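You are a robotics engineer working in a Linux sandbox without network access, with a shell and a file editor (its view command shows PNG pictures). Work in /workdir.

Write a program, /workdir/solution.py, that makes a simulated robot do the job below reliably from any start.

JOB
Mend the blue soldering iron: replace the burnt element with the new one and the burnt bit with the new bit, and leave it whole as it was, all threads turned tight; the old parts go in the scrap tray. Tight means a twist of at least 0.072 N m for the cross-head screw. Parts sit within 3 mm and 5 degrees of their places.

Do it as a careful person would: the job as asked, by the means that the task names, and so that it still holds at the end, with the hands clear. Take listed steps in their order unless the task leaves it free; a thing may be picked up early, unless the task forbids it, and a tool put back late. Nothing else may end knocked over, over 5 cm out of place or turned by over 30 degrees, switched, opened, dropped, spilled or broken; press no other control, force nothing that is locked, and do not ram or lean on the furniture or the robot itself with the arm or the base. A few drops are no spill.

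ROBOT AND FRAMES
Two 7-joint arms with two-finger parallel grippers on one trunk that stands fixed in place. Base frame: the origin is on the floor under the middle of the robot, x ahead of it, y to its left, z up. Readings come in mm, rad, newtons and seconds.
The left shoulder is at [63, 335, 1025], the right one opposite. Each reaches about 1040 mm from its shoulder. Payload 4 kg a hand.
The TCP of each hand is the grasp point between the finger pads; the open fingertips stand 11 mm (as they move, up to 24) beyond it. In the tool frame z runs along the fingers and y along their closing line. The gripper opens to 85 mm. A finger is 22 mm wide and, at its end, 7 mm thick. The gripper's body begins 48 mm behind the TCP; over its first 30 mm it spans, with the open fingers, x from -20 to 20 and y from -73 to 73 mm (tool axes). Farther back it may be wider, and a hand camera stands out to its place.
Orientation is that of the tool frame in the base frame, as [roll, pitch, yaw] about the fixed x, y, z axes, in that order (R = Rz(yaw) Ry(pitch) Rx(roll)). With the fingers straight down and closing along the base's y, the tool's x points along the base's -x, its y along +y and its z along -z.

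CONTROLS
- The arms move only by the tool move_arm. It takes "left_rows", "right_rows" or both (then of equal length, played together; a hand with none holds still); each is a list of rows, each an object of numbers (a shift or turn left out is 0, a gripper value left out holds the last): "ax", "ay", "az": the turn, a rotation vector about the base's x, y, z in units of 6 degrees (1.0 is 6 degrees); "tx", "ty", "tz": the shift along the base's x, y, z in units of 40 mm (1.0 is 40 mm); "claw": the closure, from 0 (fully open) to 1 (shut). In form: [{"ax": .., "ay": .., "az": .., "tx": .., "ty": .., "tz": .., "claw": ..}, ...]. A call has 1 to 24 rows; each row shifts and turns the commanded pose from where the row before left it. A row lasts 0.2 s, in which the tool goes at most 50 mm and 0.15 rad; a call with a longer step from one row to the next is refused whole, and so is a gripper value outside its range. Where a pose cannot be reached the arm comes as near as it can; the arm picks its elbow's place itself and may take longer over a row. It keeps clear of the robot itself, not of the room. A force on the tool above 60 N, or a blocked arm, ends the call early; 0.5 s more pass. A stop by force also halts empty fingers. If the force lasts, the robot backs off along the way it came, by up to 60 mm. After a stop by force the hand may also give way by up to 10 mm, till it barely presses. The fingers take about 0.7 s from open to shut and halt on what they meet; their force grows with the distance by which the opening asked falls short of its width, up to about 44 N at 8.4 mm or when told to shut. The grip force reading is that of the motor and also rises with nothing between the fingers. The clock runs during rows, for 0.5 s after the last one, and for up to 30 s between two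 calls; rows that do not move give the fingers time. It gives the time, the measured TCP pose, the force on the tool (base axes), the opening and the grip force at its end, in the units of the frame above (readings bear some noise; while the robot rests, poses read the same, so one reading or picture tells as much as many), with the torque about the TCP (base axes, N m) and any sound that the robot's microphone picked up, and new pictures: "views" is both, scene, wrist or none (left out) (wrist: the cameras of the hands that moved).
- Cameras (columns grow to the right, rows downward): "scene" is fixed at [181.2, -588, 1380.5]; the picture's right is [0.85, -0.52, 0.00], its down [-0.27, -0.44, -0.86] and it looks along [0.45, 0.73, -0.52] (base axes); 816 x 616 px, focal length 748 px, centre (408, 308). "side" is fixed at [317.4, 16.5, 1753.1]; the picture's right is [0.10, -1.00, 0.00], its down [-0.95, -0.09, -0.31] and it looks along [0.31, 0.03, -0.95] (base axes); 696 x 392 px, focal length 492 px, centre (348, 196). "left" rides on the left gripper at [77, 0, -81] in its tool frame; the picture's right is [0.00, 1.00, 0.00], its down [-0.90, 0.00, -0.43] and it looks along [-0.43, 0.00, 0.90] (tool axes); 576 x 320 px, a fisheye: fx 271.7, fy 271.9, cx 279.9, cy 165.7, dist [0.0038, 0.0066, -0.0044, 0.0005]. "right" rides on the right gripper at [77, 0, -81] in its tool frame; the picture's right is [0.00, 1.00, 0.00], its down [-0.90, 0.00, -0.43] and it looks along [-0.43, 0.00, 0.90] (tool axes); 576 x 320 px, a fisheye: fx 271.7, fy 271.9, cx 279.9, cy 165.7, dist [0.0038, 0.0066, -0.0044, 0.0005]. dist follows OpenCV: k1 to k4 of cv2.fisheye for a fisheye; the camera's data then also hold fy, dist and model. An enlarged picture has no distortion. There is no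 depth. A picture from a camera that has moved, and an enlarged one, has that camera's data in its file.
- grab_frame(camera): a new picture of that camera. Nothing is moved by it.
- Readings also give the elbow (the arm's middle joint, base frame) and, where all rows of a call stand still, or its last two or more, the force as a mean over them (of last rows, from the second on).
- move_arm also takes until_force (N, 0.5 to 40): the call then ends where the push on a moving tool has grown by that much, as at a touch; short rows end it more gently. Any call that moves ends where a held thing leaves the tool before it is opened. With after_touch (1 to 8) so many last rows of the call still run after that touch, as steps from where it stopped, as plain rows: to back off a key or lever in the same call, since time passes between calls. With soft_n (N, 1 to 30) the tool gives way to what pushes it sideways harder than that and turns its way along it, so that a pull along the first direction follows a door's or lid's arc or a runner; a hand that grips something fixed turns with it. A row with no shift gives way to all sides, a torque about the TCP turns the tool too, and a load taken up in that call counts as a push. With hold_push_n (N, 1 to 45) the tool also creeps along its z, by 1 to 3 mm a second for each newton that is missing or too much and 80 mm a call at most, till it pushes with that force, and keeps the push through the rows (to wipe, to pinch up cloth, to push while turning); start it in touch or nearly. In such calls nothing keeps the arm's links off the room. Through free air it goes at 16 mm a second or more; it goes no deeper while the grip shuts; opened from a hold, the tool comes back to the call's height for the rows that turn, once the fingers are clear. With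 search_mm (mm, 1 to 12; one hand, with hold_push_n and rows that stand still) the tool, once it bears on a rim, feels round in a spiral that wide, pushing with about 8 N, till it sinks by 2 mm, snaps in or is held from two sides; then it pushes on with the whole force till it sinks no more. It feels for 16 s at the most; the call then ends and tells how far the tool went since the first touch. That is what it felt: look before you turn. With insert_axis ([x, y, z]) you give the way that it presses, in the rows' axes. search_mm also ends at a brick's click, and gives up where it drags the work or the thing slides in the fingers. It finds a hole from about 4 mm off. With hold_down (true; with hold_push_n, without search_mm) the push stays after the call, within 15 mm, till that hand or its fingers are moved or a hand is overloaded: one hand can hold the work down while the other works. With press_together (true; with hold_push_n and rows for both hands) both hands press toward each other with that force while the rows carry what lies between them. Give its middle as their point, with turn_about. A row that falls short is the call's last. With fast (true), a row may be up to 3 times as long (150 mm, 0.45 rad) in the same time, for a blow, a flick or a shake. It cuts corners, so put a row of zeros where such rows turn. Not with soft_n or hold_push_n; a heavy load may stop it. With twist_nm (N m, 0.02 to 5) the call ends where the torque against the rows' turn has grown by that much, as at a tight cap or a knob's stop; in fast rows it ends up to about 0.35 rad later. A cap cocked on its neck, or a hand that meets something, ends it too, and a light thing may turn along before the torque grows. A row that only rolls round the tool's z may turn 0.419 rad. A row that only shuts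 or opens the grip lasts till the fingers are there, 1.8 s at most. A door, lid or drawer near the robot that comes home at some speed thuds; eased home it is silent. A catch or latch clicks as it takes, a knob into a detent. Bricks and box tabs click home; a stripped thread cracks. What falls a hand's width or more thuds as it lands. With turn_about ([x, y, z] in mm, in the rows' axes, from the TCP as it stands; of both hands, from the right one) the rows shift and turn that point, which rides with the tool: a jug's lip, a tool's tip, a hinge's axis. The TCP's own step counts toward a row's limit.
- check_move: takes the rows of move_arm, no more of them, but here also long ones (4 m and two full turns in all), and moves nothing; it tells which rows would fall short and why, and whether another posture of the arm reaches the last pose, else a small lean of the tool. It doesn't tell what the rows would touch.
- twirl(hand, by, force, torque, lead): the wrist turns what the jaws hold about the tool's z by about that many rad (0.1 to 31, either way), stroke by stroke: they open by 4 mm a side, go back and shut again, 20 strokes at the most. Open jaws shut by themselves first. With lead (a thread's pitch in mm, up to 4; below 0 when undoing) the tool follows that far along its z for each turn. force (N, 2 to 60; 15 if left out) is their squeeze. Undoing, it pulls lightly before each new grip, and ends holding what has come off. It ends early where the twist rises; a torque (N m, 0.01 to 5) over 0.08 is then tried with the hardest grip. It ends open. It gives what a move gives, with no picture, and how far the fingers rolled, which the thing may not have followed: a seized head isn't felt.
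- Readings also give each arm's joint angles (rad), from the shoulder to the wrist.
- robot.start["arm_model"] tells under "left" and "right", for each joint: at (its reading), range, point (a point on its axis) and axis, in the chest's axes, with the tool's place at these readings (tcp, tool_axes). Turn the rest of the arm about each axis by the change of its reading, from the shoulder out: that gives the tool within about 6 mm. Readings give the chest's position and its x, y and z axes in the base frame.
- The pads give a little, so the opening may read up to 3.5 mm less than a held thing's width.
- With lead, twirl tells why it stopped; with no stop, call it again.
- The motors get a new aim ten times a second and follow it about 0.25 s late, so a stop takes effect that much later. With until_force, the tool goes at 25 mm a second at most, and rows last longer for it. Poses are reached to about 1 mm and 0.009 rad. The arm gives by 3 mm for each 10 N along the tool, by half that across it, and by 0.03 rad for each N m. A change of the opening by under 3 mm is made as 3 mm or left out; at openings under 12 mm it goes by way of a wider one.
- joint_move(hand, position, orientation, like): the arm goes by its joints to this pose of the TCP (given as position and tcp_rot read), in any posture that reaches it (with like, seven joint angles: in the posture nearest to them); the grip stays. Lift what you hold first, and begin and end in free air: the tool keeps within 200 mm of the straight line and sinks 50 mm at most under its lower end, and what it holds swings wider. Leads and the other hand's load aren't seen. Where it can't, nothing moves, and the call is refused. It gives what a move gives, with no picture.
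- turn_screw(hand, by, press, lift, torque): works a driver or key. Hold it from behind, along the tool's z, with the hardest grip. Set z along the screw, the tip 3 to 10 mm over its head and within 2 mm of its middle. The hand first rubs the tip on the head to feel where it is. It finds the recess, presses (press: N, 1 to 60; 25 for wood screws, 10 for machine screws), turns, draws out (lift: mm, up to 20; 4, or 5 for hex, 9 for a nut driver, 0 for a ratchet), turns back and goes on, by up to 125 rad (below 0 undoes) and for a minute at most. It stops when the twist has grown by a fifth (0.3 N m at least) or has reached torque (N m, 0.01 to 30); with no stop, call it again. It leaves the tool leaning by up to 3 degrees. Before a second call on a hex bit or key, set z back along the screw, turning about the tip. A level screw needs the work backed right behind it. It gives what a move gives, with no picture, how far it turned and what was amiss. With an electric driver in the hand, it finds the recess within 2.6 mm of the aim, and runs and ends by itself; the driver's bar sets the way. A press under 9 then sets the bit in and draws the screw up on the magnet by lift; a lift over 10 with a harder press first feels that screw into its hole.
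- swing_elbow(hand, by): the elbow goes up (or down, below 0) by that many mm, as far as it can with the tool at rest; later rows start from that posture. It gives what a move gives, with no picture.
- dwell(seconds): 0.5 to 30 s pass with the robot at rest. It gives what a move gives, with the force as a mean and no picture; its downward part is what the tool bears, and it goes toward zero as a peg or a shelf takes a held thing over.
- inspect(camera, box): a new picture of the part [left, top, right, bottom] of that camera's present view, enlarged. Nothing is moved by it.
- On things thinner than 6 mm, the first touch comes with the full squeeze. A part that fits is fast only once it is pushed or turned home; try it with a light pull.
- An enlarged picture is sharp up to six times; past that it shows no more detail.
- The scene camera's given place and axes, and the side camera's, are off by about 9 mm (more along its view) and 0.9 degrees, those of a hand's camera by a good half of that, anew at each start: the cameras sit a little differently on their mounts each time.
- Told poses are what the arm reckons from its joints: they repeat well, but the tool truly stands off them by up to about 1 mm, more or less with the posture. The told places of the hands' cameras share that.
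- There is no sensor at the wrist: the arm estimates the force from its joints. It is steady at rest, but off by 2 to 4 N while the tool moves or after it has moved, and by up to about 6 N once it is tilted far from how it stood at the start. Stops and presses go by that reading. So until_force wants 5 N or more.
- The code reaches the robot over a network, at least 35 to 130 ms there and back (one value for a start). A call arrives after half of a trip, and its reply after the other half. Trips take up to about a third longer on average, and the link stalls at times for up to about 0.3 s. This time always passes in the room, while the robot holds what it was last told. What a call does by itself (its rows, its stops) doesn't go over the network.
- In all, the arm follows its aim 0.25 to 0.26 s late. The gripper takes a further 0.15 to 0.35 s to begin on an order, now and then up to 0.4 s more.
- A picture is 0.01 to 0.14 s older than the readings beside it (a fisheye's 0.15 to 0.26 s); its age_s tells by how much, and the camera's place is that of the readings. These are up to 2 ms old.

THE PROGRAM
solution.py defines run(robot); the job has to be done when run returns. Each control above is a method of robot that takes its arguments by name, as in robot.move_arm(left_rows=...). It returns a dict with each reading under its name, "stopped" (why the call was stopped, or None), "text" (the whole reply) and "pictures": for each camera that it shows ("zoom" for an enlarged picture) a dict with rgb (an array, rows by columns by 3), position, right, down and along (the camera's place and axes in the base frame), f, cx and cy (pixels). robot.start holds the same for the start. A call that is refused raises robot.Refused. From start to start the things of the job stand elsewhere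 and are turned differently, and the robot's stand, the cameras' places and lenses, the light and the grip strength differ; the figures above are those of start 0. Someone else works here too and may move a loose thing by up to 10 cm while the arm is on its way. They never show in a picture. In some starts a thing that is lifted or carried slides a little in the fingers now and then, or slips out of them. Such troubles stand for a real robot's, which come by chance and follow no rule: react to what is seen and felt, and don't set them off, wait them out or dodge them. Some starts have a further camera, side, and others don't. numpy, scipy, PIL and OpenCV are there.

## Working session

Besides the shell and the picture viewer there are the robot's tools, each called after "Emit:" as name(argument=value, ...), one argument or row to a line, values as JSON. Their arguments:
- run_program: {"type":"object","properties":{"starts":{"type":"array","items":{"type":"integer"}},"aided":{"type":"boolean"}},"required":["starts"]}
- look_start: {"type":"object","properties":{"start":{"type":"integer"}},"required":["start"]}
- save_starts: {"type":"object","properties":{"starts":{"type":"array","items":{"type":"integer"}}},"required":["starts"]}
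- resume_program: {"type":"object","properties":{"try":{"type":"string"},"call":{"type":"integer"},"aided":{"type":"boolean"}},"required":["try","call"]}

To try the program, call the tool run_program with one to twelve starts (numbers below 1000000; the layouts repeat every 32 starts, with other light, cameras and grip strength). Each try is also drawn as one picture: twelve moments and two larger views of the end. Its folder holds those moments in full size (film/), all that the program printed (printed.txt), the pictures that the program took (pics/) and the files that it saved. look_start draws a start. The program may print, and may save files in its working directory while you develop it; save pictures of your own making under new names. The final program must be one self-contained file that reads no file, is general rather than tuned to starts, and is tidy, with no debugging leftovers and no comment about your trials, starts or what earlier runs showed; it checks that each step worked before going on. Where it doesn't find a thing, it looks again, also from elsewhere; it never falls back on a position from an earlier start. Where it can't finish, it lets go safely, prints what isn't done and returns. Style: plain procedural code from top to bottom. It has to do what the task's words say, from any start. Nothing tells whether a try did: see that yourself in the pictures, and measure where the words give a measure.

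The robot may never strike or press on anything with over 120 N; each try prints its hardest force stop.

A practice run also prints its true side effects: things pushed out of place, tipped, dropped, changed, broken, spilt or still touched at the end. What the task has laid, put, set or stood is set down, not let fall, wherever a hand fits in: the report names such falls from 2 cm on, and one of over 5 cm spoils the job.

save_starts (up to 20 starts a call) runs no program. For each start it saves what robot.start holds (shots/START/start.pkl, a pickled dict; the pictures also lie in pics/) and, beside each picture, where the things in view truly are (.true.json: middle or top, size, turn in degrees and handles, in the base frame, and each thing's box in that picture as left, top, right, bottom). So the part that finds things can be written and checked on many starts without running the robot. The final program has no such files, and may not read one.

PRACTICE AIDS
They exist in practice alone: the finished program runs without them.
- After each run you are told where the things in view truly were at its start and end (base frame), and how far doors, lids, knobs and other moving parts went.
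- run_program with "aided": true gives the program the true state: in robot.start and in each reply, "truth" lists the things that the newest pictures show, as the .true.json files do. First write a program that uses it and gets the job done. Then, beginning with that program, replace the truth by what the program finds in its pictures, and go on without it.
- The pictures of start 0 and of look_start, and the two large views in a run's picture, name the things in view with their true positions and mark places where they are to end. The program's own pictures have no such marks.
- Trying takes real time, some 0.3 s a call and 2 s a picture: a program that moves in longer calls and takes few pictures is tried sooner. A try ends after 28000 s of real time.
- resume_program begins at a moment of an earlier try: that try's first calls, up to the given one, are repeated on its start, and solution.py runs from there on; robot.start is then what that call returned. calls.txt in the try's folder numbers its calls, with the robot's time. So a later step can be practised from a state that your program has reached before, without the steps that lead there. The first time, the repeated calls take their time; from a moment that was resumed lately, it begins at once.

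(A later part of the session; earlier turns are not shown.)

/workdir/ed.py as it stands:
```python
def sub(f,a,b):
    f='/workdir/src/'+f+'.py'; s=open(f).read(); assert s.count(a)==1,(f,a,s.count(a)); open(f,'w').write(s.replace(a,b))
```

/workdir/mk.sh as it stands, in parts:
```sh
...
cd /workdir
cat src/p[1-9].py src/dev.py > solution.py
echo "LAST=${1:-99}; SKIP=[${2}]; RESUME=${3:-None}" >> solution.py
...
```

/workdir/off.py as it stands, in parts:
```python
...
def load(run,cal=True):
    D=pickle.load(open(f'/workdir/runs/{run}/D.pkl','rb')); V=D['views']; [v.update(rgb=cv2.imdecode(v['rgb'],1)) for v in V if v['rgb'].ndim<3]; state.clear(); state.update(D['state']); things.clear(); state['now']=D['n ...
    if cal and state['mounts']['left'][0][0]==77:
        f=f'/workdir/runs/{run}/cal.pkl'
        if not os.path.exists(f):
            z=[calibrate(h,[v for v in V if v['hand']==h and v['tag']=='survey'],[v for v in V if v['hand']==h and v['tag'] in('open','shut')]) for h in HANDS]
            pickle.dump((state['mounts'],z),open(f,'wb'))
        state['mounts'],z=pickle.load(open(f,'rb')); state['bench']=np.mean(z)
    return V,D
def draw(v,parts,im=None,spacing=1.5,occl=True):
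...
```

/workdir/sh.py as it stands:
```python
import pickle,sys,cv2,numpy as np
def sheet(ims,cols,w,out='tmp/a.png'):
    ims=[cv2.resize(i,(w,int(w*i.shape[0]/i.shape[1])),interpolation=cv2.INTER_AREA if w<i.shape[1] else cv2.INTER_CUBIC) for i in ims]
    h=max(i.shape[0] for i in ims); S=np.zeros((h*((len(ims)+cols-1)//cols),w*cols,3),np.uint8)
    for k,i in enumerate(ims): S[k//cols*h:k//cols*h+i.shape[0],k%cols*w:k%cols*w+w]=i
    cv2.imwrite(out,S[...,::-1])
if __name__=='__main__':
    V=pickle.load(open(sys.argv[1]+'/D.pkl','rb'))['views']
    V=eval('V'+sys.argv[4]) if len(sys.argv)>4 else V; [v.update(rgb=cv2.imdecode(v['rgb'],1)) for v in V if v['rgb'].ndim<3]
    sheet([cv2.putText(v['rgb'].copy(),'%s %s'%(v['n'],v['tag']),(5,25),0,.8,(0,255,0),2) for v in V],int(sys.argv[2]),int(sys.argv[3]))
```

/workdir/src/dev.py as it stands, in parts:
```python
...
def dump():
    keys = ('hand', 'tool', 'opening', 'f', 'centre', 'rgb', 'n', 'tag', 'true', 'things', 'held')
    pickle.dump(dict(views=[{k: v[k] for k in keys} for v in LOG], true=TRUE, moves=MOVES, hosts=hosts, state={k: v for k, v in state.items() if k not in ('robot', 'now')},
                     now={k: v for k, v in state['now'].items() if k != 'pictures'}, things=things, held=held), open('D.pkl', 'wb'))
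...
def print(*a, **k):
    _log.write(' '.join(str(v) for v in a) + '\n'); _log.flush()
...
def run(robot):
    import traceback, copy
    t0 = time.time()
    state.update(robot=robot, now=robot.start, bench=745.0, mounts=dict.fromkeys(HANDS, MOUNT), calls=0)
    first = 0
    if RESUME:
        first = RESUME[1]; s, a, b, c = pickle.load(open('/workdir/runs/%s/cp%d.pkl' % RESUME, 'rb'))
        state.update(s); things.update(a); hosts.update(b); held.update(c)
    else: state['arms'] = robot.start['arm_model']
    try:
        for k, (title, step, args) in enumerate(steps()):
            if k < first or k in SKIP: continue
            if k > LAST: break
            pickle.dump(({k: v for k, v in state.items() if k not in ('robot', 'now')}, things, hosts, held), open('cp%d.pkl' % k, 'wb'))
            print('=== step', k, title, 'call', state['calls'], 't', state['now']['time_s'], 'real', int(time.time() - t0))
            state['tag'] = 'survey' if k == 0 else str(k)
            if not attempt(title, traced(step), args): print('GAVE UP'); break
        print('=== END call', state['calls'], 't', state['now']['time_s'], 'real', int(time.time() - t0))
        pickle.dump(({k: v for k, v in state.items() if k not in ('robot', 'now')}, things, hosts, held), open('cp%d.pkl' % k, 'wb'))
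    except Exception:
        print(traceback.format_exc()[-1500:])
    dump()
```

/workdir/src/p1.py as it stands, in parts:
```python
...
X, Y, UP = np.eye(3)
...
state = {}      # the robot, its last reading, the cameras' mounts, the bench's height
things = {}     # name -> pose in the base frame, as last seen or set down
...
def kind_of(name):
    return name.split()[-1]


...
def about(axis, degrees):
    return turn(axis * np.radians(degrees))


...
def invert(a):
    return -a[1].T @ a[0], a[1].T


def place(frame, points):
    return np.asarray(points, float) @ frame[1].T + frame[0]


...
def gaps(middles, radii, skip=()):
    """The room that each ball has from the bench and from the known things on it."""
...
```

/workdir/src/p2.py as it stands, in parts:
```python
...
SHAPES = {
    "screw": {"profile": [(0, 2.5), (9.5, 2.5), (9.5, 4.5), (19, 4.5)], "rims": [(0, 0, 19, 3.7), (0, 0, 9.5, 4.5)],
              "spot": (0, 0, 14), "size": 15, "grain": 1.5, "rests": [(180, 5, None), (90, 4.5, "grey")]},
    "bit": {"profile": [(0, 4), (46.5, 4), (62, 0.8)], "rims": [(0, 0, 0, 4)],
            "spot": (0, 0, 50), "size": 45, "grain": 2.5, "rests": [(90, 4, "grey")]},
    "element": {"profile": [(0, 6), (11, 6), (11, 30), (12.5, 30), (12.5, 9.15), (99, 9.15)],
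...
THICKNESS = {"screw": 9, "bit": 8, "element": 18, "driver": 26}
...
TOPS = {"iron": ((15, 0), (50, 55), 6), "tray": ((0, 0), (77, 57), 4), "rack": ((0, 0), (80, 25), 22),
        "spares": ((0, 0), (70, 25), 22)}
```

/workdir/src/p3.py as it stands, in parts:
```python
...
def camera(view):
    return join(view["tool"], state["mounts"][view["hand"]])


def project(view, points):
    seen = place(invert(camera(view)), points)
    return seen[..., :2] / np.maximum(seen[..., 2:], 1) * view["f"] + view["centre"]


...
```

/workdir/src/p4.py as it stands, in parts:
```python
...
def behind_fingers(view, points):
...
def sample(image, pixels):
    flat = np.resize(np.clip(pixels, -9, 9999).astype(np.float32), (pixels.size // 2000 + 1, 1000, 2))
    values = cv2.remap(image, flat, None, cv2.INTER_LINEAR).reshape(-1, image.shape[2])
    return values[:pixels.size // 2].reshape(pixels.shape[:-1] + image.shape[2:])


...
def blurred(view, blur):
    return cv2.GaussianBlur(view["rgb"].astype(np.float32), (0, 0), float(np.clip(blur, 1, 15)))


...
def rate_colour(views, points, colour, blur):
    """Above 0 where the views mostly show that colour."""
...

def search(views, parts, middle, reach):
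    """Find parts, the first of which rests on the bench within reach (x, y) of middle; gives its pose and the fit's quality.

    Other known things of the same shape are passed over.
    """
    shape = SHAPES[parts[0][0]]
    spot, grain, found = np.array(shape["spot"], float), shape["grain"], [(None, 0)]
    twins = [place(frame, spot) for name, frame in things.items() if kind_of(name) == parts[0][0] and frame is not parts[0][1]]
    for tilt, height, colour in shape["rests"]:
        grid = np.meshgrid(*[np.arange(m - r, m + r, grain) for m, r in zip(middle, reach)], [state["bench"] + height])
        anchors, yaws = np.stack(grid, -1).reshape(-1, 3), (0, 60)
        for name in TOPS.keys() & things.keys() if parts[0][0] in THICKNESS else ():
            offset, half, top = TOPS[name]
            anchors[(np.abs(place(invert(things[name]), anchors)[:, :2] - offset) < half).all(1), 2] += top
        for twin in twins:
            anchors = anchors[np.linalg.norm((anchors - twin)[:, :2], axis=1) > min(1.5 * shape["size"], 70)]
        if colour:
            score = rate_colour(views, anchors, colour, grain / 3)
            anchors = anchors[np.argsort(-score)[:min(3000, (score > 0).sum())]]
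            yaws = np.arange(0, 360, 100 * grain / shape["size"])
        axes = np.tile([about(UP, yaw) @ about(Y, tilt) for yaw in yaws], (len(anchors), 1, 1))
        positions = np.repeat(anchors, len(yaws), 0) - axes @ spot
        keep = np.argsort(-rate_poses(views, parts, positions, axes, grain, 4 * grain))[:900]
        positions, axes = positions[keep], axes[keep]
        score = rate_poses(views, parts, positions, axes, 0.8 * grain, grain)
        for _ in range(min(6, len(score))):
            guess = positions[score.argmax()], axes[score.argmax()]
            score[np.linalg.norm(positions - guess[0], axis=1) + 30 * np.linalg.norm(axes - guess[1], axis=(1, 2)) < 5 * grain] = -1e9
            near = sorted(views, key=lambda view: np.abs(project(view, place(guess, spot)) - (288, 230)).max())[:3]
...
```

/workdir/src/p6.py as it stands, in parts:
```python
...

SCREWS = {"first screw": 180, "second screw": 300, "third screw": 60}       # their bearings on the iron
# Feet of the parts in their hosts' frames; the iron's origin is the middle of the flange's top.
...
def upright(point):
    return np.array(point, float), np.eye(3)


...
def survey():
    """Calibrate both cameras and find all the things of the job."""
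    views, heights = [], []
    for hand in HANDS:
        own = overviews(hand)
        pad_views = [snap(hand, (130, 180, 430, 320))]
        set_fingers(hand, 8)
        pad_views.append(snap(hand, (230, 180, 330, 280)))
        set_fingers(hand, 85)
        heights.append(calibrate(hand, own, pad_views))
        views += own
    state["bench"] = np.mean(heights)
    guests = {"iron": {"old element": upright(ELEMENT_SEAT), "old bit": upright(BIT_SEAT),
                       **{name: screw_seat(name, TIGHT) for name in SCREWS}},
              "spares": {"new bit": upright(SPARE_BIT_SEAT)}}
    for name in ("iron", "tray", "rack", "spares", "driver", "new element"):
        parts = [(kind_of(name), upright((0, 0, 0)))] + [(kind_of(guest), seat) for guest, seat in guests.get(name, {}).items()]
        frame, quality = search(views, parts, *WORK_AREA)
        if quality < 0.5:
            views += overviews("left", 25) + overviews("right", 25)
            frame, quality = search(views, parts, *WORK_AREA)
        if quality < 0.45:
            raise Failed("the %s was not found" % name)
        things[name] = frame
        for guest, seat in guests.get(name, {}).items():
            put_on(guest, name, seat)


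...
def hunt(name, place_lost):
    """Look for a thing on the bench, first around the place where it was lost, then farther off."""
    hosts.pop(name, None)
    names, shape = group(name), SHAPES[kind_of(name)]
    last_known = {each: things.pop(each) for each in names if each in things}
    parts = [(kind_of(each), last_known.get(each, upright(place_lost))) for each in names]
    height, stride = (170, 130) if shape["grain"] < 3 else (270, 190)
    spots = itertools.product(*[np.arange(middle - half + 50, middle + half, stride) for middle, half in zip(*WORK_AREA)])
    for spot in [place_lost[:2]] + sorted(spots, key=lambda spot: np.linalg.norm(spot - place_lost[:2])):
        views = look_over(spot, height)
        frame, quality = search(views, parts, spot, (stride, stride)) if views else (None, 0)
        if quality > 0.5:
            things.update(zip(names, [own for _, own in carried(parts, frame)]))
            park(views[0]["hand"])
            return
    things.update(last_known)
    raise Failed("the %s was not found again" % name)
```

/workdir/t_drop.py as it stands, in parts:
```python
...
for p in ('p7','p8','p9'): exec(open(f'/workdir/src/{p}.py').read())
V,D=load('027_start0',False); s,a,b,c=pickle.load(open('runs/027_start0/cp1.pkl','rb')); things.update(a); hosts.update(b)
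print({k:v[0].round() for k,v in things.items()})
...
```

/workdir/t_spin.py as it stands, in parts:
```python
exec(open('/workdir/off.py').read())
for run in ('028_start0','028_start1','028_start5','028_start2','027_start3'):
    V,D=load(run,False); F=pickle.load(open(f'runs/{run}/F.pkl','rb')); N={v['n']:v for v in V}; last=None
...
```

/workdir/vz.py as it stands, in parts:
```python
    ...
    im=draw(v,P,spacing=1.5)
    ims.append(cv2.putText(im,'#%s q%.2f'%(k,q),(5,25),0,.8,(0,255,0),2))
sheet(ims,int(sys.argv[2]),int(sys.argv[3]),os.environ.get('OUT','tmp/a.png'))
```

View /workdir/tmp/a.png

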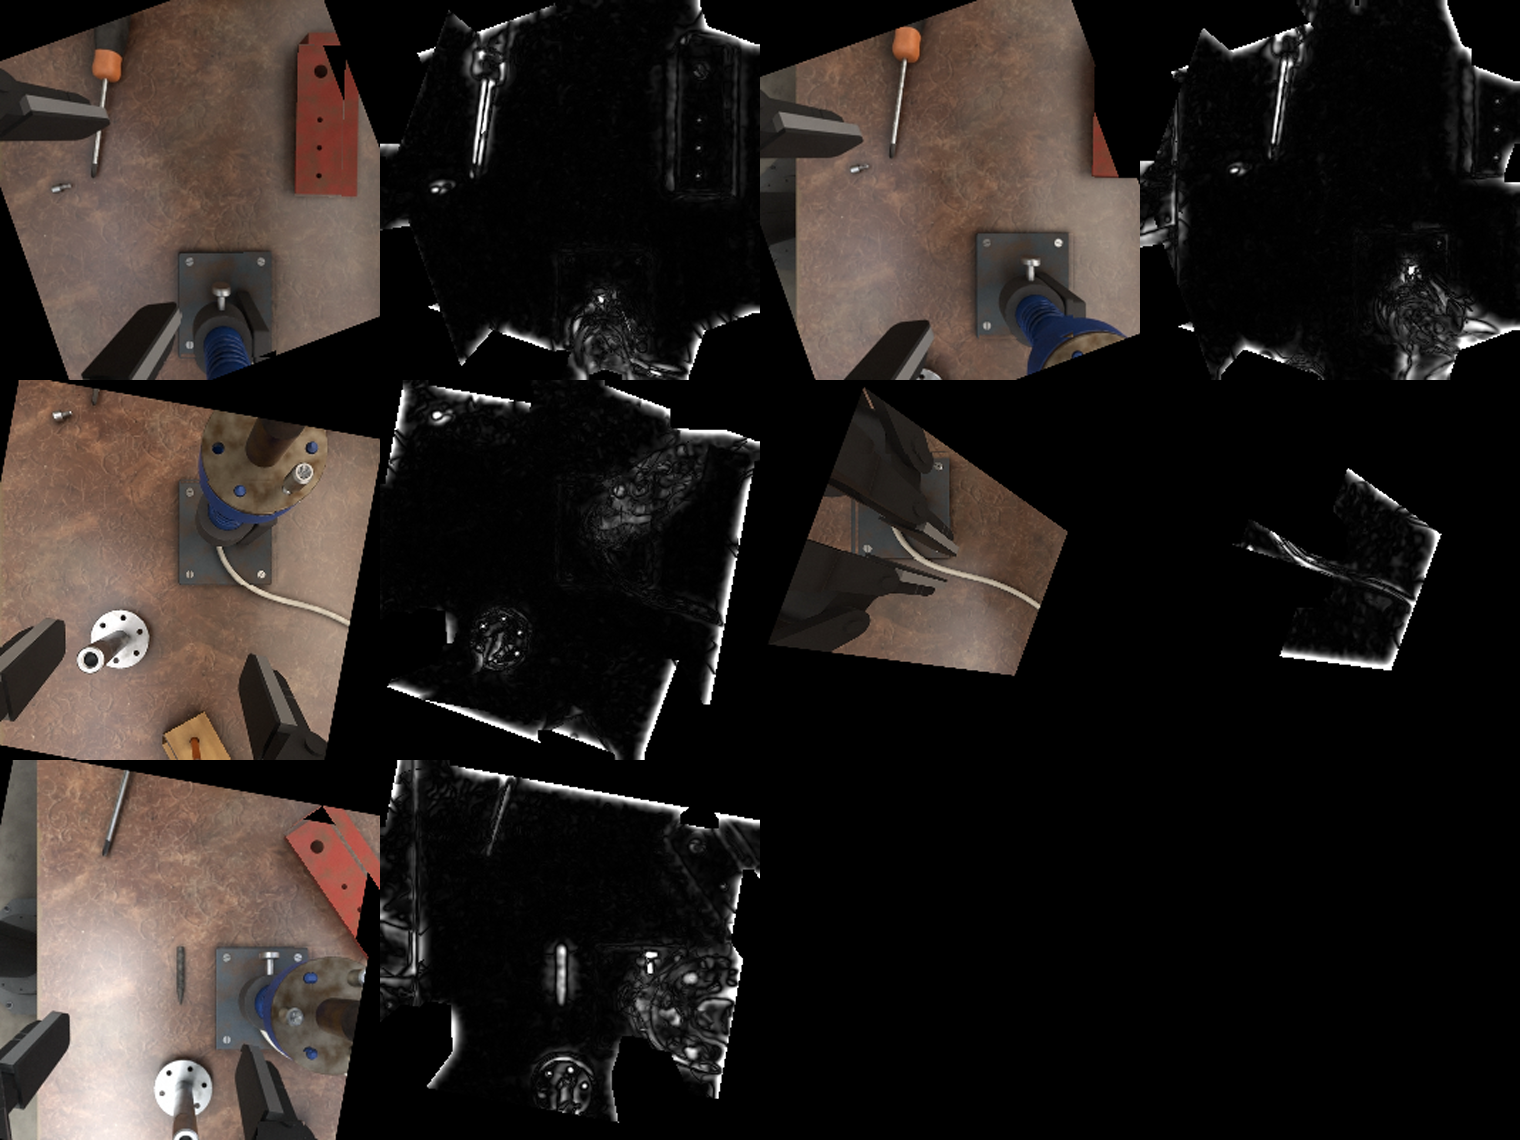

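```bash
cd /workdir && python - <<'E'
from ed import sub
sub('p4','''def search(views, parts, middle, reach):''','''def contrast(view, grid, grain, hidden=False):
    """How each place of a grid stands out from its surroundings in a view; not a number where it is hidden."""
    zoom = view["f"] / np.linalg.norm(grid.mean((0, 1)) - camera(view)[0])
    rgb = sample(blurred(view, grain * zoom / 2), project(view, grid))
    shown = cv2.erode(((rgb.min(2) > 0) & ~(behind_fingers(view, grid) | hidden)).astype(np.float32), np.ones((5, 5)))
    levels = np.dstack([np.log(rgb + 10), np.ones_like(shown)]) * shown[..., None]
    fine, coarse = (cv2.GaussianBlur(levels, (0, 0), blur / grain) + 1e-6 for blur in (1.8, 8))
    return np.where(shown[..., None], fine / fine[..., 3:] - coarse / coarse[..., 3:], np.nan)


def rate_change(views, grid, grain, skip):
    """Above 0 where all the views show something that was not there at first and is no part of a known thing."""
    before = [contrast(view, grid, grain) for view in state["first views"]]
    changes, coarse = [], grid[::3, ::3]
    for view in views:
        way = camera(view)[0] - coarse
        room = np.min([gaps(coarse + way * rise / way[..., 2:], 0, skip) for rise in np.linspace(0, 15, 10) ** 2], 0)
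        now = contrast(view, grid, grain, cv2.resize(room, grid.shape[1::-1]) < 1)
        changes += [np.linalg.norm(now - then, axis=2) for then in before]
    return np.nan_to_num(np.fmin.reduce(changes)) - 0.15


def search(views, parts, middle, reach):''')
s=open('src/p4.py').read()
a=s.index('    twins = [place(frame, spot) for name'); b=s.index('        axes = np.tile([about(UP, yaw)')
s=s[:a]+'''    itself = [name for name, frame in things.items() if frame is parts[0][1]]
    twins = [place(frame, spot) for name, frame in things.items() if kind_of(name) == parts[0][0] and name not in itself]
    grid = np.dstack(np.meshgrid(*[np.arange(m - r, m + r, grain) for m, r in zip(middle, reach)], [state["bench"]]))
    for name in TOPS.keys() & things.keys() if parts[0][0] in THICKNESS else ():
        offset, half, top = TOPS[name]
        grid[(np.abs(place(invert(things[name]), grid)[..., :2] - offset) < half).all(2), 2] += top
    changed = rate_change(views, grid + 4.5 * UP, grain, itself).ravel() if grain < 3 else None
    for tilt, height, colour in shape["rests"]:
        anchors, yaws = grid.reshape(-1, 3) + height * UP, (0, 60)
        score = rate_colour(views, anchors, colour, grain / 3) if colour else changed
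        if score is not None:
            anchors = anchors[np.argsort(-score)[:min(3000, (score > 0).sum())]]
        if colour or tilt == 90:
            yaws = np.arange(0, 360, 100 * grain / shape["size"])
        for twin in twins:
            anchors = anchors[np.linalg.norm((anchors - twin)[:, :2], axis=1) > min(shape["size"], 70)]
'''+s[b:]
open('src/p4.py','w').write(s)
sub('p2','''"rims": [(0, 0, 19, 3.7), (0, 0, 9.5, 4.5)],''','''"rims": [(0, 0, 19, 3.7), (0, 0, 9.5, 4.5), (0, 0, 0, 2.2)],''')
sub('p2','''(90, 4.5, "grey")]},''','''(90, 4.5, None)]},
    "head": {"rims": [(0, 0, 18.8, 2.8), (0, 0, 9.5, 4.5)]},''')
sub('p2','''[(90, 4, "grey")]''','''[(90, 4, None)]''')
sub('p6','''    state["bench"] = np.mean(heights)
''','''    state["bench"], state["first views"] = np.mean(heights), list(views)
''')
sub('p6','(stride, stride))','(190, 190))')
sub('dev',"""state={k: v for k, v in state.items() if k not in ('robot', 'now')},""","""state={k: v for k, v in state.items() if k not in ('robot', 'now', 'first views')},""")
s=open('src/dev.py').read().replace("if k not in ('robot', 'now')}, things","if k not in ('robot', 'now', 'first views')}, things"); open('src/dev.py','w').write(s)
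sub('../off',"    if cal and state","    state['first views']=[v for v in V if v['tag']=='survey' and v['opening']>80 and v['f']<380]\n    if cal and state")
E
cat > t_nov.py <<'E'
exec(open('/workdir/off.py').read())
ims=[]
for run,kind,sets in (('028_start2','screw',[((474,476),(632,-119)),((478,480),(585,-80)),((484,490),(700,-80)),((492,494),(585,-210)),((502,508),(600,60)),((672,),(690,89)),((719,),(643,60))]),('027_start0','bit',[((47,),(560,70))])):
    V,D=load(run,False); N={v['n']:v for v in V}
    for ns,mid in sets:
        vs=[N[n] for n in ns]; things.clear(); things.update(vs[0]['things']); things.pop('first screw' if kind=='screw' else 'old bit',0)
        t=time.time(); f,q=search(vs,[(kind,upright((0,0,0)))],mid,(190,190)); print(ns,f and (f[0],f[1][:,2]),q,'%.1fs'%(time.time()-t))
        if f:
            v=dict(vs[0]); c=place(f,SHAPES[kind]['spot']); u=project(v,c); z=240/(v['f']*SHAPES[kind]['size']*1.6/np.linalg.norm(c-camera(v)[0]))
            v['rgb']=cv2.warpAffine(v['rgb'],np.array([[z,0,240-u[0]*z],[0,z,240-u[1]*z]]),(480,480),flags=cv2.INTER_CUBIC); v['f']*=z; v['centre']=(v['centre']-u)*z+240
            ims.append(cv2.putText(draw(v,[(kind,f)]),'%s q%.2f'%(ns,q),(5,25),0,.8,(0,255,0),2))
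sheet(ims,4,380,'tmp/a.png')
E
python t_nov.py
```

```text
(474, 476) (array([ 473.69, -104.44,  744.31]), array([-0.98,  0.17,  0.  ])) 0.43875742 2.4s
(478, 480) (array([ 460.88, -100.67,  758.95]), array([-0., -0., -1.])) 0.3943327 2.3s
(484, 490) (array([597.01, -31.24, 764.79]), array([ 0.,  0., -1.])) 0.2912225 2.2s
(492, 494) (array([ 460.99, -104.45,  758.82]), array([ 0.,  0., -1.])) 0.28864357 2.4s
(502, 508) (array([ 474.43, -105.88,  743.94]), array([-0.94,  0.35, -0.01])) 0.3895349 2.1s
(672,) (array([656.78,  47.79, 750.31]), array([-0.5 ,  0.87, -0.  ])) 0.3470557 1.4s
(719,) (array([ 454.54, -110.54,  758.85]), array([ 0., -0., -1.])) 0.4 1.4s
(47,) (array([549.61,  65.82, 744.76]), array([0., 1., 0.])) 0.84033614 0.8s
```

```bash
cd /workdir && wc -l src/*.py && cat src/p1.py src/p2.py
```

```text
  143 src/dev.py
  364 src/p1.py
   61 src/p2.py
   36 src/p3.py
  252 src/p4.py
   60 src/p5.py
  154 src/p6.py
  251 src/p7.py
  180 src/p8.py
  107 src/p9.py
 1608 total
"""Mend the soldering iron: change its element and its bit.

Lengths are in mm. A pose is a pair (position, rotation matrix). The frame of a
round part has its origin at the part's foot and its z along the part's axis.
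"""
import contextlib
import functools
import itertools
import time

import cv2
import numpy as np
from scipy.optimize import least_squares
from scipy.spatial.transform import Rotation

X, Y, UP = np.eye(3)
HANDS = ("left", "right")
SIDE = {"left": 1, "right": -1}

state = {}      # the robot, its last reading, the cameras' mounts, the bench's height
things = {}     # name -> pose in the base frame, as last seen or set down
hosts = {}      # name -> the thing that it sits on or in
held = {}       # hand -> (name, pose in the tool frame)
homes = {}      # name -> the pose that it was first taken from


class Failed(Exception):
    """A step did not work."""


class NoWay(Failed):
    """An arm cannot get to a place."""


class Dropped(Failed):
    """A thing has left the fingers; the arguments are its name and the place."""


def kind_of(name):
    return name.split()[-1]


def other_hand(hand):
    return HANDS[hand == "left"]


# ---------------------------------------------------------------- geometry

def unit(v):
    return v / np.linalg.norm(v, axis=-1, keepdims=True)


def turn(vector):
    return Rotation.from_rotvec(vector).as_matrix()


def turn_between(a, b):
    return Rotation.from_matrix(b @ np.swapaxes(a, -1, -2)).as_rotvec()


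def about(axis, degrees):
    return turn(axis * np.radians(degrees))


def heading(degrees):
    return about(UP, degrees) @ X


def bearing(v):
    return np.degrees(np.arctan2(v[1], v[0]))


def join(a, b):
    return a[0] + a[1] @ b[0], a[1] @ b[1]


def invert(a):
    return -a[1].T @ a[0], a[1].T


def place(frame, points):
    return np.asarray(points, float) @ frame[1].T + frame[0]


def shifted(frame, shift):
    return frame[0] + shift, frame[1]


def backed(tool, distance):
    return shifted(tool, -distance * tool[1][:, 2])


def spun(frame, degrees):
    return frame[0], frame[1] @ about(UP, degrees)


def close(a, b, distance, degrees):
    return np.linalg.norm(a[0] - b[0]) < distance and np.linalg.norm(turn_between(a[1], b[1])) < np.radians(degrees)


def tool_axes(side, tilt):
    """The tool leans by tilt from straight down, its wrist toward the bearing side, its camera on top."""
    return about(UP, side) @ about(Y, tilt + 180)


# ---------------------------------------------------------------- readings and plain moves

def call(name, **args):
    reply = getattr(state["robot"], name)(**args)
    if "left_position" in reply:
        state["now"] = reply
    return reply


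def reading(hand, name):
    return np.array(state["now"][hand + "_" + name], float)


def pose(hand):
    return reading(hand, "position"), Rotation.from_euler("xyz", reading(hand, "tcp_rot")).as_matrix()


def width(hand):
    return float(reading(hand, "gripper_width"))


def fingertip(opening):
    """How far the fingertips stand beyond the TCP."""
    return np.sqrt(57.5 ** 2 - (opening / 2 - 5.7) ** 2) - 33


def row(shift=(0, 0, 0), spin=(0, 0, 0)):
    values = np.r_[np.asarray(shift) / 40, np.degrees(spin) / 6]
    return dict(zip(("tx", "ty", "tz", "ax", "ay", "az"), values.tolist()))


def check_grip(hand, stopped=None):
    if hand in held and "left the tool" in (stopped or ""):
        set_fingers(hand, 0)
    if hand in held and width(hand) < THICKNESS[kind_of(held[hand][0])] / 2:
        name, grasp = held.pop(hand)
        raise Dropped(name, join(pose(hand), grasp)[0])


def play(hand, rows, **how):
    """Run rows; tell why they were stopped, if they were."""
    for first in range(0, len(rows), 24):
        stopped = call("move_arm", **{hand + "_rows": rows[first:first + 24]}, **how)["stopped"]
        check_grip(hand, stopped)
        if stopped:
            return stopped
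    return None


def shift_by(hand, shift, step=30, **how):
    count = int(np.linalg.norm(shift) / step) + 1
    return play(hand, [row(np.asarray(shift) / count)] * count, **how)


def move_to(hand, goal, step=30, **how):
    start = pose(hand)
    shift, spin = goal[0] - start[0], turn_between(start[1], goal[1])
    count = int(max(np.linalg.norm(shift) / step, np.linalg.norm(spin) / 0.14)) + 1
    return play(hand, [row(shift / count, spin / count)] * count, **how)


def settle(hand, point, goal, within=0.5, tries=4):
    """Nudge the tool until a point of the tool frame is at the goal."""
    for _ in range(tries):
        miss = goal - place(pose(hand), point)
        if np.linalg.norm(miss) < within:
            break
        shift_by(hand, 0.85 * miss)


def set_fingers(hand, opening):
    call("move_arm", **{hand + "_rows": [{"claw": float(np.clip(1 - opening / 85, 0, 1))}]})


# ---------------------------------------------------------------- the arm's model

def chain(hand, angles):
    """Tool poses, joint points and joint axes for many sets of joint angles."""
    model = state["arms"][hand]
    axes = np.tile(np.array(state["now"]["chest axes"]).T, (len(angles), 1, 1))
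    origin = np.tile(state["now"]["chest position"], (len(angles), 1))
    points, hinges = [], []
    for k in range(7):
        point, hinge = np.array(model["point"][k]), unit(np.array(model["axis"][k]))
        points.append(axes @ point + origin)
        hinges.append(axes @ hinge)
        axes = axes @ turn(np.outer(angles[:, k] - model["at"][k], hinge))
        origin = points[-1] - axes @ point
    return (axes @ model["tcp"] + origin, axes @ np.array(model["tool_axes"]).T,
            np.stack(points, 1), np.stack(hinges, 1))


def solve_joints(hand, angles, position, axes, rounds):
    """Damped inverse kinematics; gives the angles, the miss in mm and the nearness to a singular posture."""
    low, high = np.array(state["arms"][hand]["range"]).T
    for _ in range(rounds):
        at, facing, points, hinges = chain(hand, angles)
        miss = np.hstack([(position - at) / 300, turn_between(facing, axes)])
        rates = np.concatenate([np.cross(hinges, at[:, None] - points) / 300, hinges], 2)
        gram = np.swapaxes(rates, 1, 2) @ rates
        step = (rates @ np.linalg.solve(gram + 1e-3 * np.eye(6), miss[..., None]))[..., 0]
        step /= np.maximum(1, np.abs(step).max(1, keepdims=True) / 0.5)
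        angles = np.clip(angles + step, low + 0.06, high - 0.06)
    return angles, 300 * np.linalg.norm(miss, axis=1), np.sqrt(np.abs(np.linalg.eigvalsh(gram)[:, 0]))


def arm_balls(hand, angles, opening):
    """Balls that cover the hand and the forearm: their middles and radii."""
    at, facing, points, _ = chain(hand, angles)
    tip, half = fingertip(opening), opening / 2
    balls = [(77, 0, -100, 25), (50, 0, -125, 25), (0, 0, -70, 25)]
    balls += [(0, 0, z, 40) for z in (-120, -155, -195, -235, -275)] + [(0, 0, -310, 58)]
    for s in (-1, 1):
        balls += [(-43, 9 * s, -92, 12), (-43, 9 * s, -110, 12), (56, 27 * s, -154, 22)]
        balls += [(x, s * (half + y), tip - z, 0) for x in (-11, 11) for y, z in ((0, 2), (7, 2), (10, 18), (16, 38))]
        balls += [(0, s * (half + 12), tip - 55, 17), (0, s * (half / 3 + 40), -63, 21)]
    balls = np.array(balls)
    middles = at[:, None] + balls[:, :3] @ np.swapaxes(facing, 1, 2)
    forearm = [points[:, 5] + (points[:, 3] - points[:, 5]) * f for f in (0.2, 0.4, 0.6, 0.8, 1)]
    return np.concatenate([middles, np.stack(forearm, 1)], 1), np.r_[balls[:, 3], [55] * 5]


def gaps(middles, radii, skip=()):
    """The room that each ball has from the bench and from the known things on it."""
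    room = middles[..., 2] - state["bench"]
    for name, frame in things.items():
        if name in skip:
            continue
        for a, b, radius, top in BULK[kind_of(name)]:
            a, b = place(frame, [a, b])
            run = (b - a)[:2]
            off = middles[..., :2] - a[:2]
            off = off - np.clip(off @ run / (run @ run + 1e-9), 0, 1)[..., None] * run
            out, over = np.linalg.norm(off, axis=-1) - radius, middles[..., 2] - max(a[2], b[2]) - top
            room = np.minimum(room, np.hypot(np.maximum(out, 0), np.maximum(over, 0))
                              + np.minimum(np.maximum(out, over), 0))
    return room - radii


def load_balls(hand, angles):
    """Balls that cover what the hand holds."""
    if hand not in held:
        return np.empty((len(angles), 0, 3)), np.empty(0)
    name, grasp = held[hand]
    at, facing, _, _ = chain(hand, angles)
    balls = np.array([(*end, radius) for a, b, radius, _ in BULK[kind_of(name)] for end in np.linspace(a, b, 5)])
    return at[:, None] + place(grasp, balls[:, :3]) @ np.swapaxes(facing, 1, 2), balls[:, 3]


def clearance(hand, angles, opening, skip=(), loaded=False):
    """The least room of the arm, and if loaded of what it holds, in each posture."""
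    middles, radii = arm_balls(hand, angles, opening)
    room = (gaps(middles, radii, skip) - np.minimum(radii, 30) / 3).min(1)
    middles, radii = middles[:, radii > 20], radii[radii > 20]
    if loaded and hand in held:
        load = load_balls(hand, angles)
        room = np.minimum(room, gaps(*load, skip).min(1))
        middles, radii = np.concatenate([middles, load[0]], 1), np.r_[radii, load[1]]
    other = other_hand(hand)
    posture = reading(other, "joint angles")[None]
    for theirs, their_radii in (arm_balls(other, posture, width(other)), load_balls(other, posture)):
        apart = np.linalg.norm(middles[:, :, None] - theirs[0], axis=-1) - radii[:, None] - their_radii
        room = np.minimum(room, apart.min((1, 2), initial=1e3) - 10)
    return room


def rate_routes(hand, routes, opening, skip=()):
    """For each route, a list of tool poses: its cost and the best posture to begin it in."""
    here = reading(hand, "joint angles")
    seeds = [here] + [[here[0] / 2, 0.6, 0, 1.5, roll, pitch, spin] for roll, pitch in ((0, 1), (0, -0.6), (1.5, 1), (-1.5, 1))
                      for spin in (-2, 0, 2)]
    positions = np.repeat([[p for p, _ in route] for route in routes], len(seeds), 0)
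    axes = np.repeat([[a for _, a in route] for route in routes], len(seeds), 0)
    low, high = np.array(state["arms"][hand]["range"]).T
    first = angles = solve_joints(hand, np.tile(seeds, (len(routes), 1)), positions[:, 0], axes[:, 0], 20)[0]
    worst = np.zeros(len(angles))
    for k in range(positions.shape[1]):
        angles, miss, ease = solve_joints(hand, angles, positions[:, k], axes[:, k], 5)
        margin = np.minimum(angles - low, high - angles).min(1)
        room = clearance(hand, angles, opening, skip)
        worst = np.maximum(worst, 10 * np.maximum(miss - 0.5, 0) + 20 * np.maximum(0.3 - margin, 0)
                           + 60 * np.maximum(0.12 - ease, 0) + 10 * np.maximum(0.5 - room, 0)
                           + 0.15 * np.maximum(12 - room, 0) + np.maximum(np.abs(angles[:, 2]) - 0.8, 0))
    cost = (worst + 0.3 * np.abs(first - here).max(1)).reshape(len(routes), -1)
    return cost.min(1), first.reshape(len(routes), -1, 7)[np.arange(len(routes)), cost.argmin(1)]


def ways_between(hand, ends, attempt):
    """Ways from one posture to another, as lists of postures: the straight one, raised ones, then random ones."""
    if attempt < 2:
        yield ends
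    dice = np.random.default_rng(attempt)
    raised = (100, 0), (160, 0), (220, 0), (290, 0), (290, 80), (360, 60), (360, 160)
    detours = [(count, height, back, 0) for height, back in raised[2 * max(attempt - 1, 0):] for count in (2, 4)]
    for count, height, back, scatter in detours + [(4, *dice.uniform((150, 0), (400, 180)), 0.25) for _ in range(80)]:
        knots = np.linspace(*ends, count) + scatter * dice.normal(size=(count, 7)) * np.r_[0.3, [1] * (count - 2), 0.3][:, None]
        at, facing, points, _ = chain(hand, knots)
        at += back * unit((points[:, 1] - at) * (1, 1, 0))
        at[:, 2] = np.maximum(at[:, 2], state["bench"] + height)
        yield np.vstack([ends[0], solve_joints(hand, knots, at, facing, 10)[0], ends[1]])


def plan_way(hand, goal, attempt):
    """Postures up to the goal on the first way that has enough room; near its ends less will do."""
    ends = np.array([reading(hand, "joint angles"), goal])
    end_points, end_rooms = chain(hand, ends)[0], clearance(hand, ends, width(hand), loaded=True) - 2
    best = -np.inf, -np.inf, None
    for way in ways_between(hand, ends, attempt):
        postures = np.vstack([np.linspace(a, b, 25) for a, b in zip(way, way[1:])])
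        rooms = clearance(hand, postures, width(hand), loaded=True)
        wanted = (end_rooms + 0.2 * np.linalg.norm(chain(hand, postures)[0][:, None] - end_points, axis=2)).min(1)
        best = max(best, ((rooms - np.minimum(wanted, 25)).min(), rooms.min(), way), key=lambda each: each[0])
        if best[0] >= 0:
            break
    _, room, way = best
    if room < min(*end_rooms, 3):
        return []
    stride = 1 / (1 + attempt % 2)
    return [angles for a, b in zip(way, way[1:])
            for angles in np.linspace(a, b, int(np.ceil(np.abs(b - a)[:6].max() / stride - 0.005)) + 1)[1:]]


def joint_step(hand, angles):
    """Go by the joints to a posture nearby; tell whether the arm got there."""
    at, facing, _, _ = chain(hand, angles[None])
    try:
        stopped = call("joint_move", hand=hand, position=at[0].tolist(), like=angles.tolist(),
                       orientation=Rotation.from_matrix(facing[0]).as_euler("xyz").tolist())["stopped"]
    except state["robot"].Refused:
        return False
    check_grip(hand, stopped)
    return not stopped


def travel(hand, goal):
    """Go to a posture, on another way if need be; tell whether the arm got there."""
    for attempt in range(5):
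        if np.abs(reading(hand, "joint angles") - goal).max() < 0.005:
            return True
        way = plan_way(hand, goal, attempt)
        if way and all(joint_step(hand, angles) for angles in way):
            return True
    return False


def begin_route(hand, routes, opening, skip=(), extra=0):
    """Choose the best of the routes, go to its first pose and give its number."""
    costs, postures = rate_routes(hand, routes, opening, skip)
    for best in np.argsort(costs + extra)[:3]:
        if costs[best] < 12 and travel(hand, postures[best]):
            return best
    raise NoWay("the %s hand finds no way to get there" % hand)


def park(hand):
    if np.linalg.norm(pose(hand)[0] - (380, 430 * SIDE[hand], state["bench"] + 380)) < 20:
        return
    begin_route(hand, [[(np.array([380, 430 * SIDE[hand], state["bench"] + 380]), tool_axes(side, 10))]
                       for side in (120, 180, 240)], width(hand))


# ---------------------------------------------------------------- the things' shapes

def rectangle(length, breadth, z, corner=0):
    x, y = length / 2, breadth / 2
    return ([((corner - x, s * y, z), (x - corner, s * y, z)) for s in (-1, 1)]
            + [((s * x, corner - y, z), (s * x, y - corner, z)) for s in (-1, 1)])


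def ring(z, radius, bearings):
    return [(*(22 * heading(b))[:2], z, radius) for b in bearings]


# Colours as log(red / green), log(green / blue) and how far they may be off.
COLOURS = {"yellow": (0.21, 1.04, 0.5), "red": (0.7, 0.24, 0.33), "wood": (0.25, 0.45, 0.2), "orange": (0.42, 0.35, 0.2),
           "grey": (0.04, 0.06, 0.15)}
# profile: the round wall as (z, radius); rims: circles as (x, y, z, radius); edges: straight lines;
# spot: a point near its middle; size: how far it reaches from there; grain: the size of its telling features;
# rests: ways to rest on the bench as (tilt, height of the spot, colour of the spot).
SHAPES = {
    "screw": {"profile": [(0, 2.5), (9.5, 2.5), (9.5, 4.5), (19, 4.5)], "rims": [(0, 0, 19, 3.7), (0, 0, 9.5, 4.5), (0, 0, 0, 2.2)],
              "spot": (0, 0, 14), "size": 15, "grain": 1.5, "rests": [(180, 5, None), (90, 4.5, None)]},
    "head": {"rims": [(0, 0, 18.8, 2.8), (0, 0, 9.5, 4.5)]},
    "bit": {"profile": [(0, 4), (46.5, 4), (62, 0.8)], "rims": [(0, 0, 0, 4)],
            "spot": (0, 0, 50), "size": 45, "grain": 2.5, "rests": [(90, 4, None)]},
    "element": {"profile": [(0, 6), (11, 6), (11, 30), (12.5, 30), (12.5, 9.15), (99, 9.15)],
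                "rims": [(0, 0, 12.5, 30), (0, 0, 11, 30), (0, 0, 12.5, 9.15), (0, 0, 99, 9.15), (0, 0, 99, 4.4)]
                + ring(12.5, 2.9, range(0, 360, 60)),
                "spot": (0, 0, 50), "size": 55, "grain": 4.5, "rests": [(0, 50, None), (103.5, 20, "grey")]},
    "driver": {"profile": [(1, 7), (4, 12.5), (7, 15.3), (11, 16.3), (50, 16.3), (62, 15.3), (79, 12.4), (85, 12), (94.5, 13.1),
                           (97.5, 12.7), (100.5, 11.5), (103.1, 8), (104, 3), (188.5, 3), (188.5, 2.55), (200.5, 2.55), (204, 0.9)],
               "rims": [(0, 0, 16, 16.3), (0, 0, 79, 12.4), (0, 0, 101, 11), (0, 0, 188.5, 3), (0, 0, 204, 0.9)],
               "spot": (0, 0, 92), "size": 112, "grain": 5, "rests": [(91.8, 13, "orange")]},
    "iron": {"profile": [(-14, 30), (-2, 30)], "rims": [(0, 0, -2, 30), (0, 0, -14, 30)],
             "spot": (0, 0, 0), "size": 40, "grain": 5, "rests": [(0, 142, None)]},
    "tray": {"edges": rectangle(160, 120, 25, 10), "spot": (0, 0, 4), "size": 100, "grain": 6, "rests": [(0, 4, "yellow")]},
    "rack": {"edges": rectangle(160, 50, 22), "rims": [(x, 0, 22, 2.7) for x in (-60, -30, 0)] + [(52, 0, 22, 7.1)],
             "spot": (15, 0, 22), "size": 90, "grain": 5, "rests": [(0, 22, "red")]},
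    "spares": {"edges": rectangle(140, 50, 22), "rims": [(-30, 0, 22, 7.3), (45, 0, 22, 5)],
               "spot": (0, 0, 22), "size": 75, "grain": 5, "rests": [(0, 22, "wood")]},
    "pivot": {},
    "pad": {"edges": [((0, y, -15), (0, y, 15)) for y in (-2.5, 2.5)] + [((0, -2, z), (0, 2, z)) for z in (-17, 17)] * 2},
}
THICKNESS = {"screw": 9, "bit": 8, "element": 18, "driver": 26}
# Room that a thing takes up: walls from a to b in its frame, their half width and their height above the line.
BULK = {
    "screw": [((0, 0, 3), (0, 0, 15), 4.5, 4)],
    "bit": [((0, 0, 4), (0, 0, 58), 4, 4)],
    "element": [((0, 0, 9), (0, 0, 90), 9, 9), ((-21, 0, 11), (21, 0, 11), 9, 1), ((0, -21, 11), (0, 21, 11), 9, 1)],
    "driver": [((0, 0, 17), (0, 0, 87), 17, 17), ((0, 0, 100), (0, 0, 201), 3, 3)],
    "iron": [((0, 0, 0), (0, 0, 0), 30, 0), ((32, -8, 0), (32, 8, 0), 11, -78), ((0, -20, 0), (0, -36, 0), 8, -78)]
    + [((x, -32, 0), (x, 32, 0), 27, -136) for x in (-10, 15, 40)]
    + [((x, -300, 0), (x, 140, 0), 30, top) for x, top in ((255, -75), (290, 0), (330, 125))],      # with the leaflet behind it
    "tray": [(a, b, 3, 28) for a, b in rectangle(154, 114, 0)],
    "rack": [((-60, 0, 0), (60, 0, 0), 28, 22)],
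    "spares": [((-50, 0, 0), (50, 0, 0), 28, 22)],
}
# Flat tops that a loose part may come to rest on: middle and half size in the thing's frame, height over the bench.
TOPS = {"iron": ((15, 0), (50, 55), 6), "tray": ((0, 0), (77, 57), 4), "rack": ((0, 0), (80, 25), 22),
        "spares": ((0, 0), (70, 25), 22)}
```

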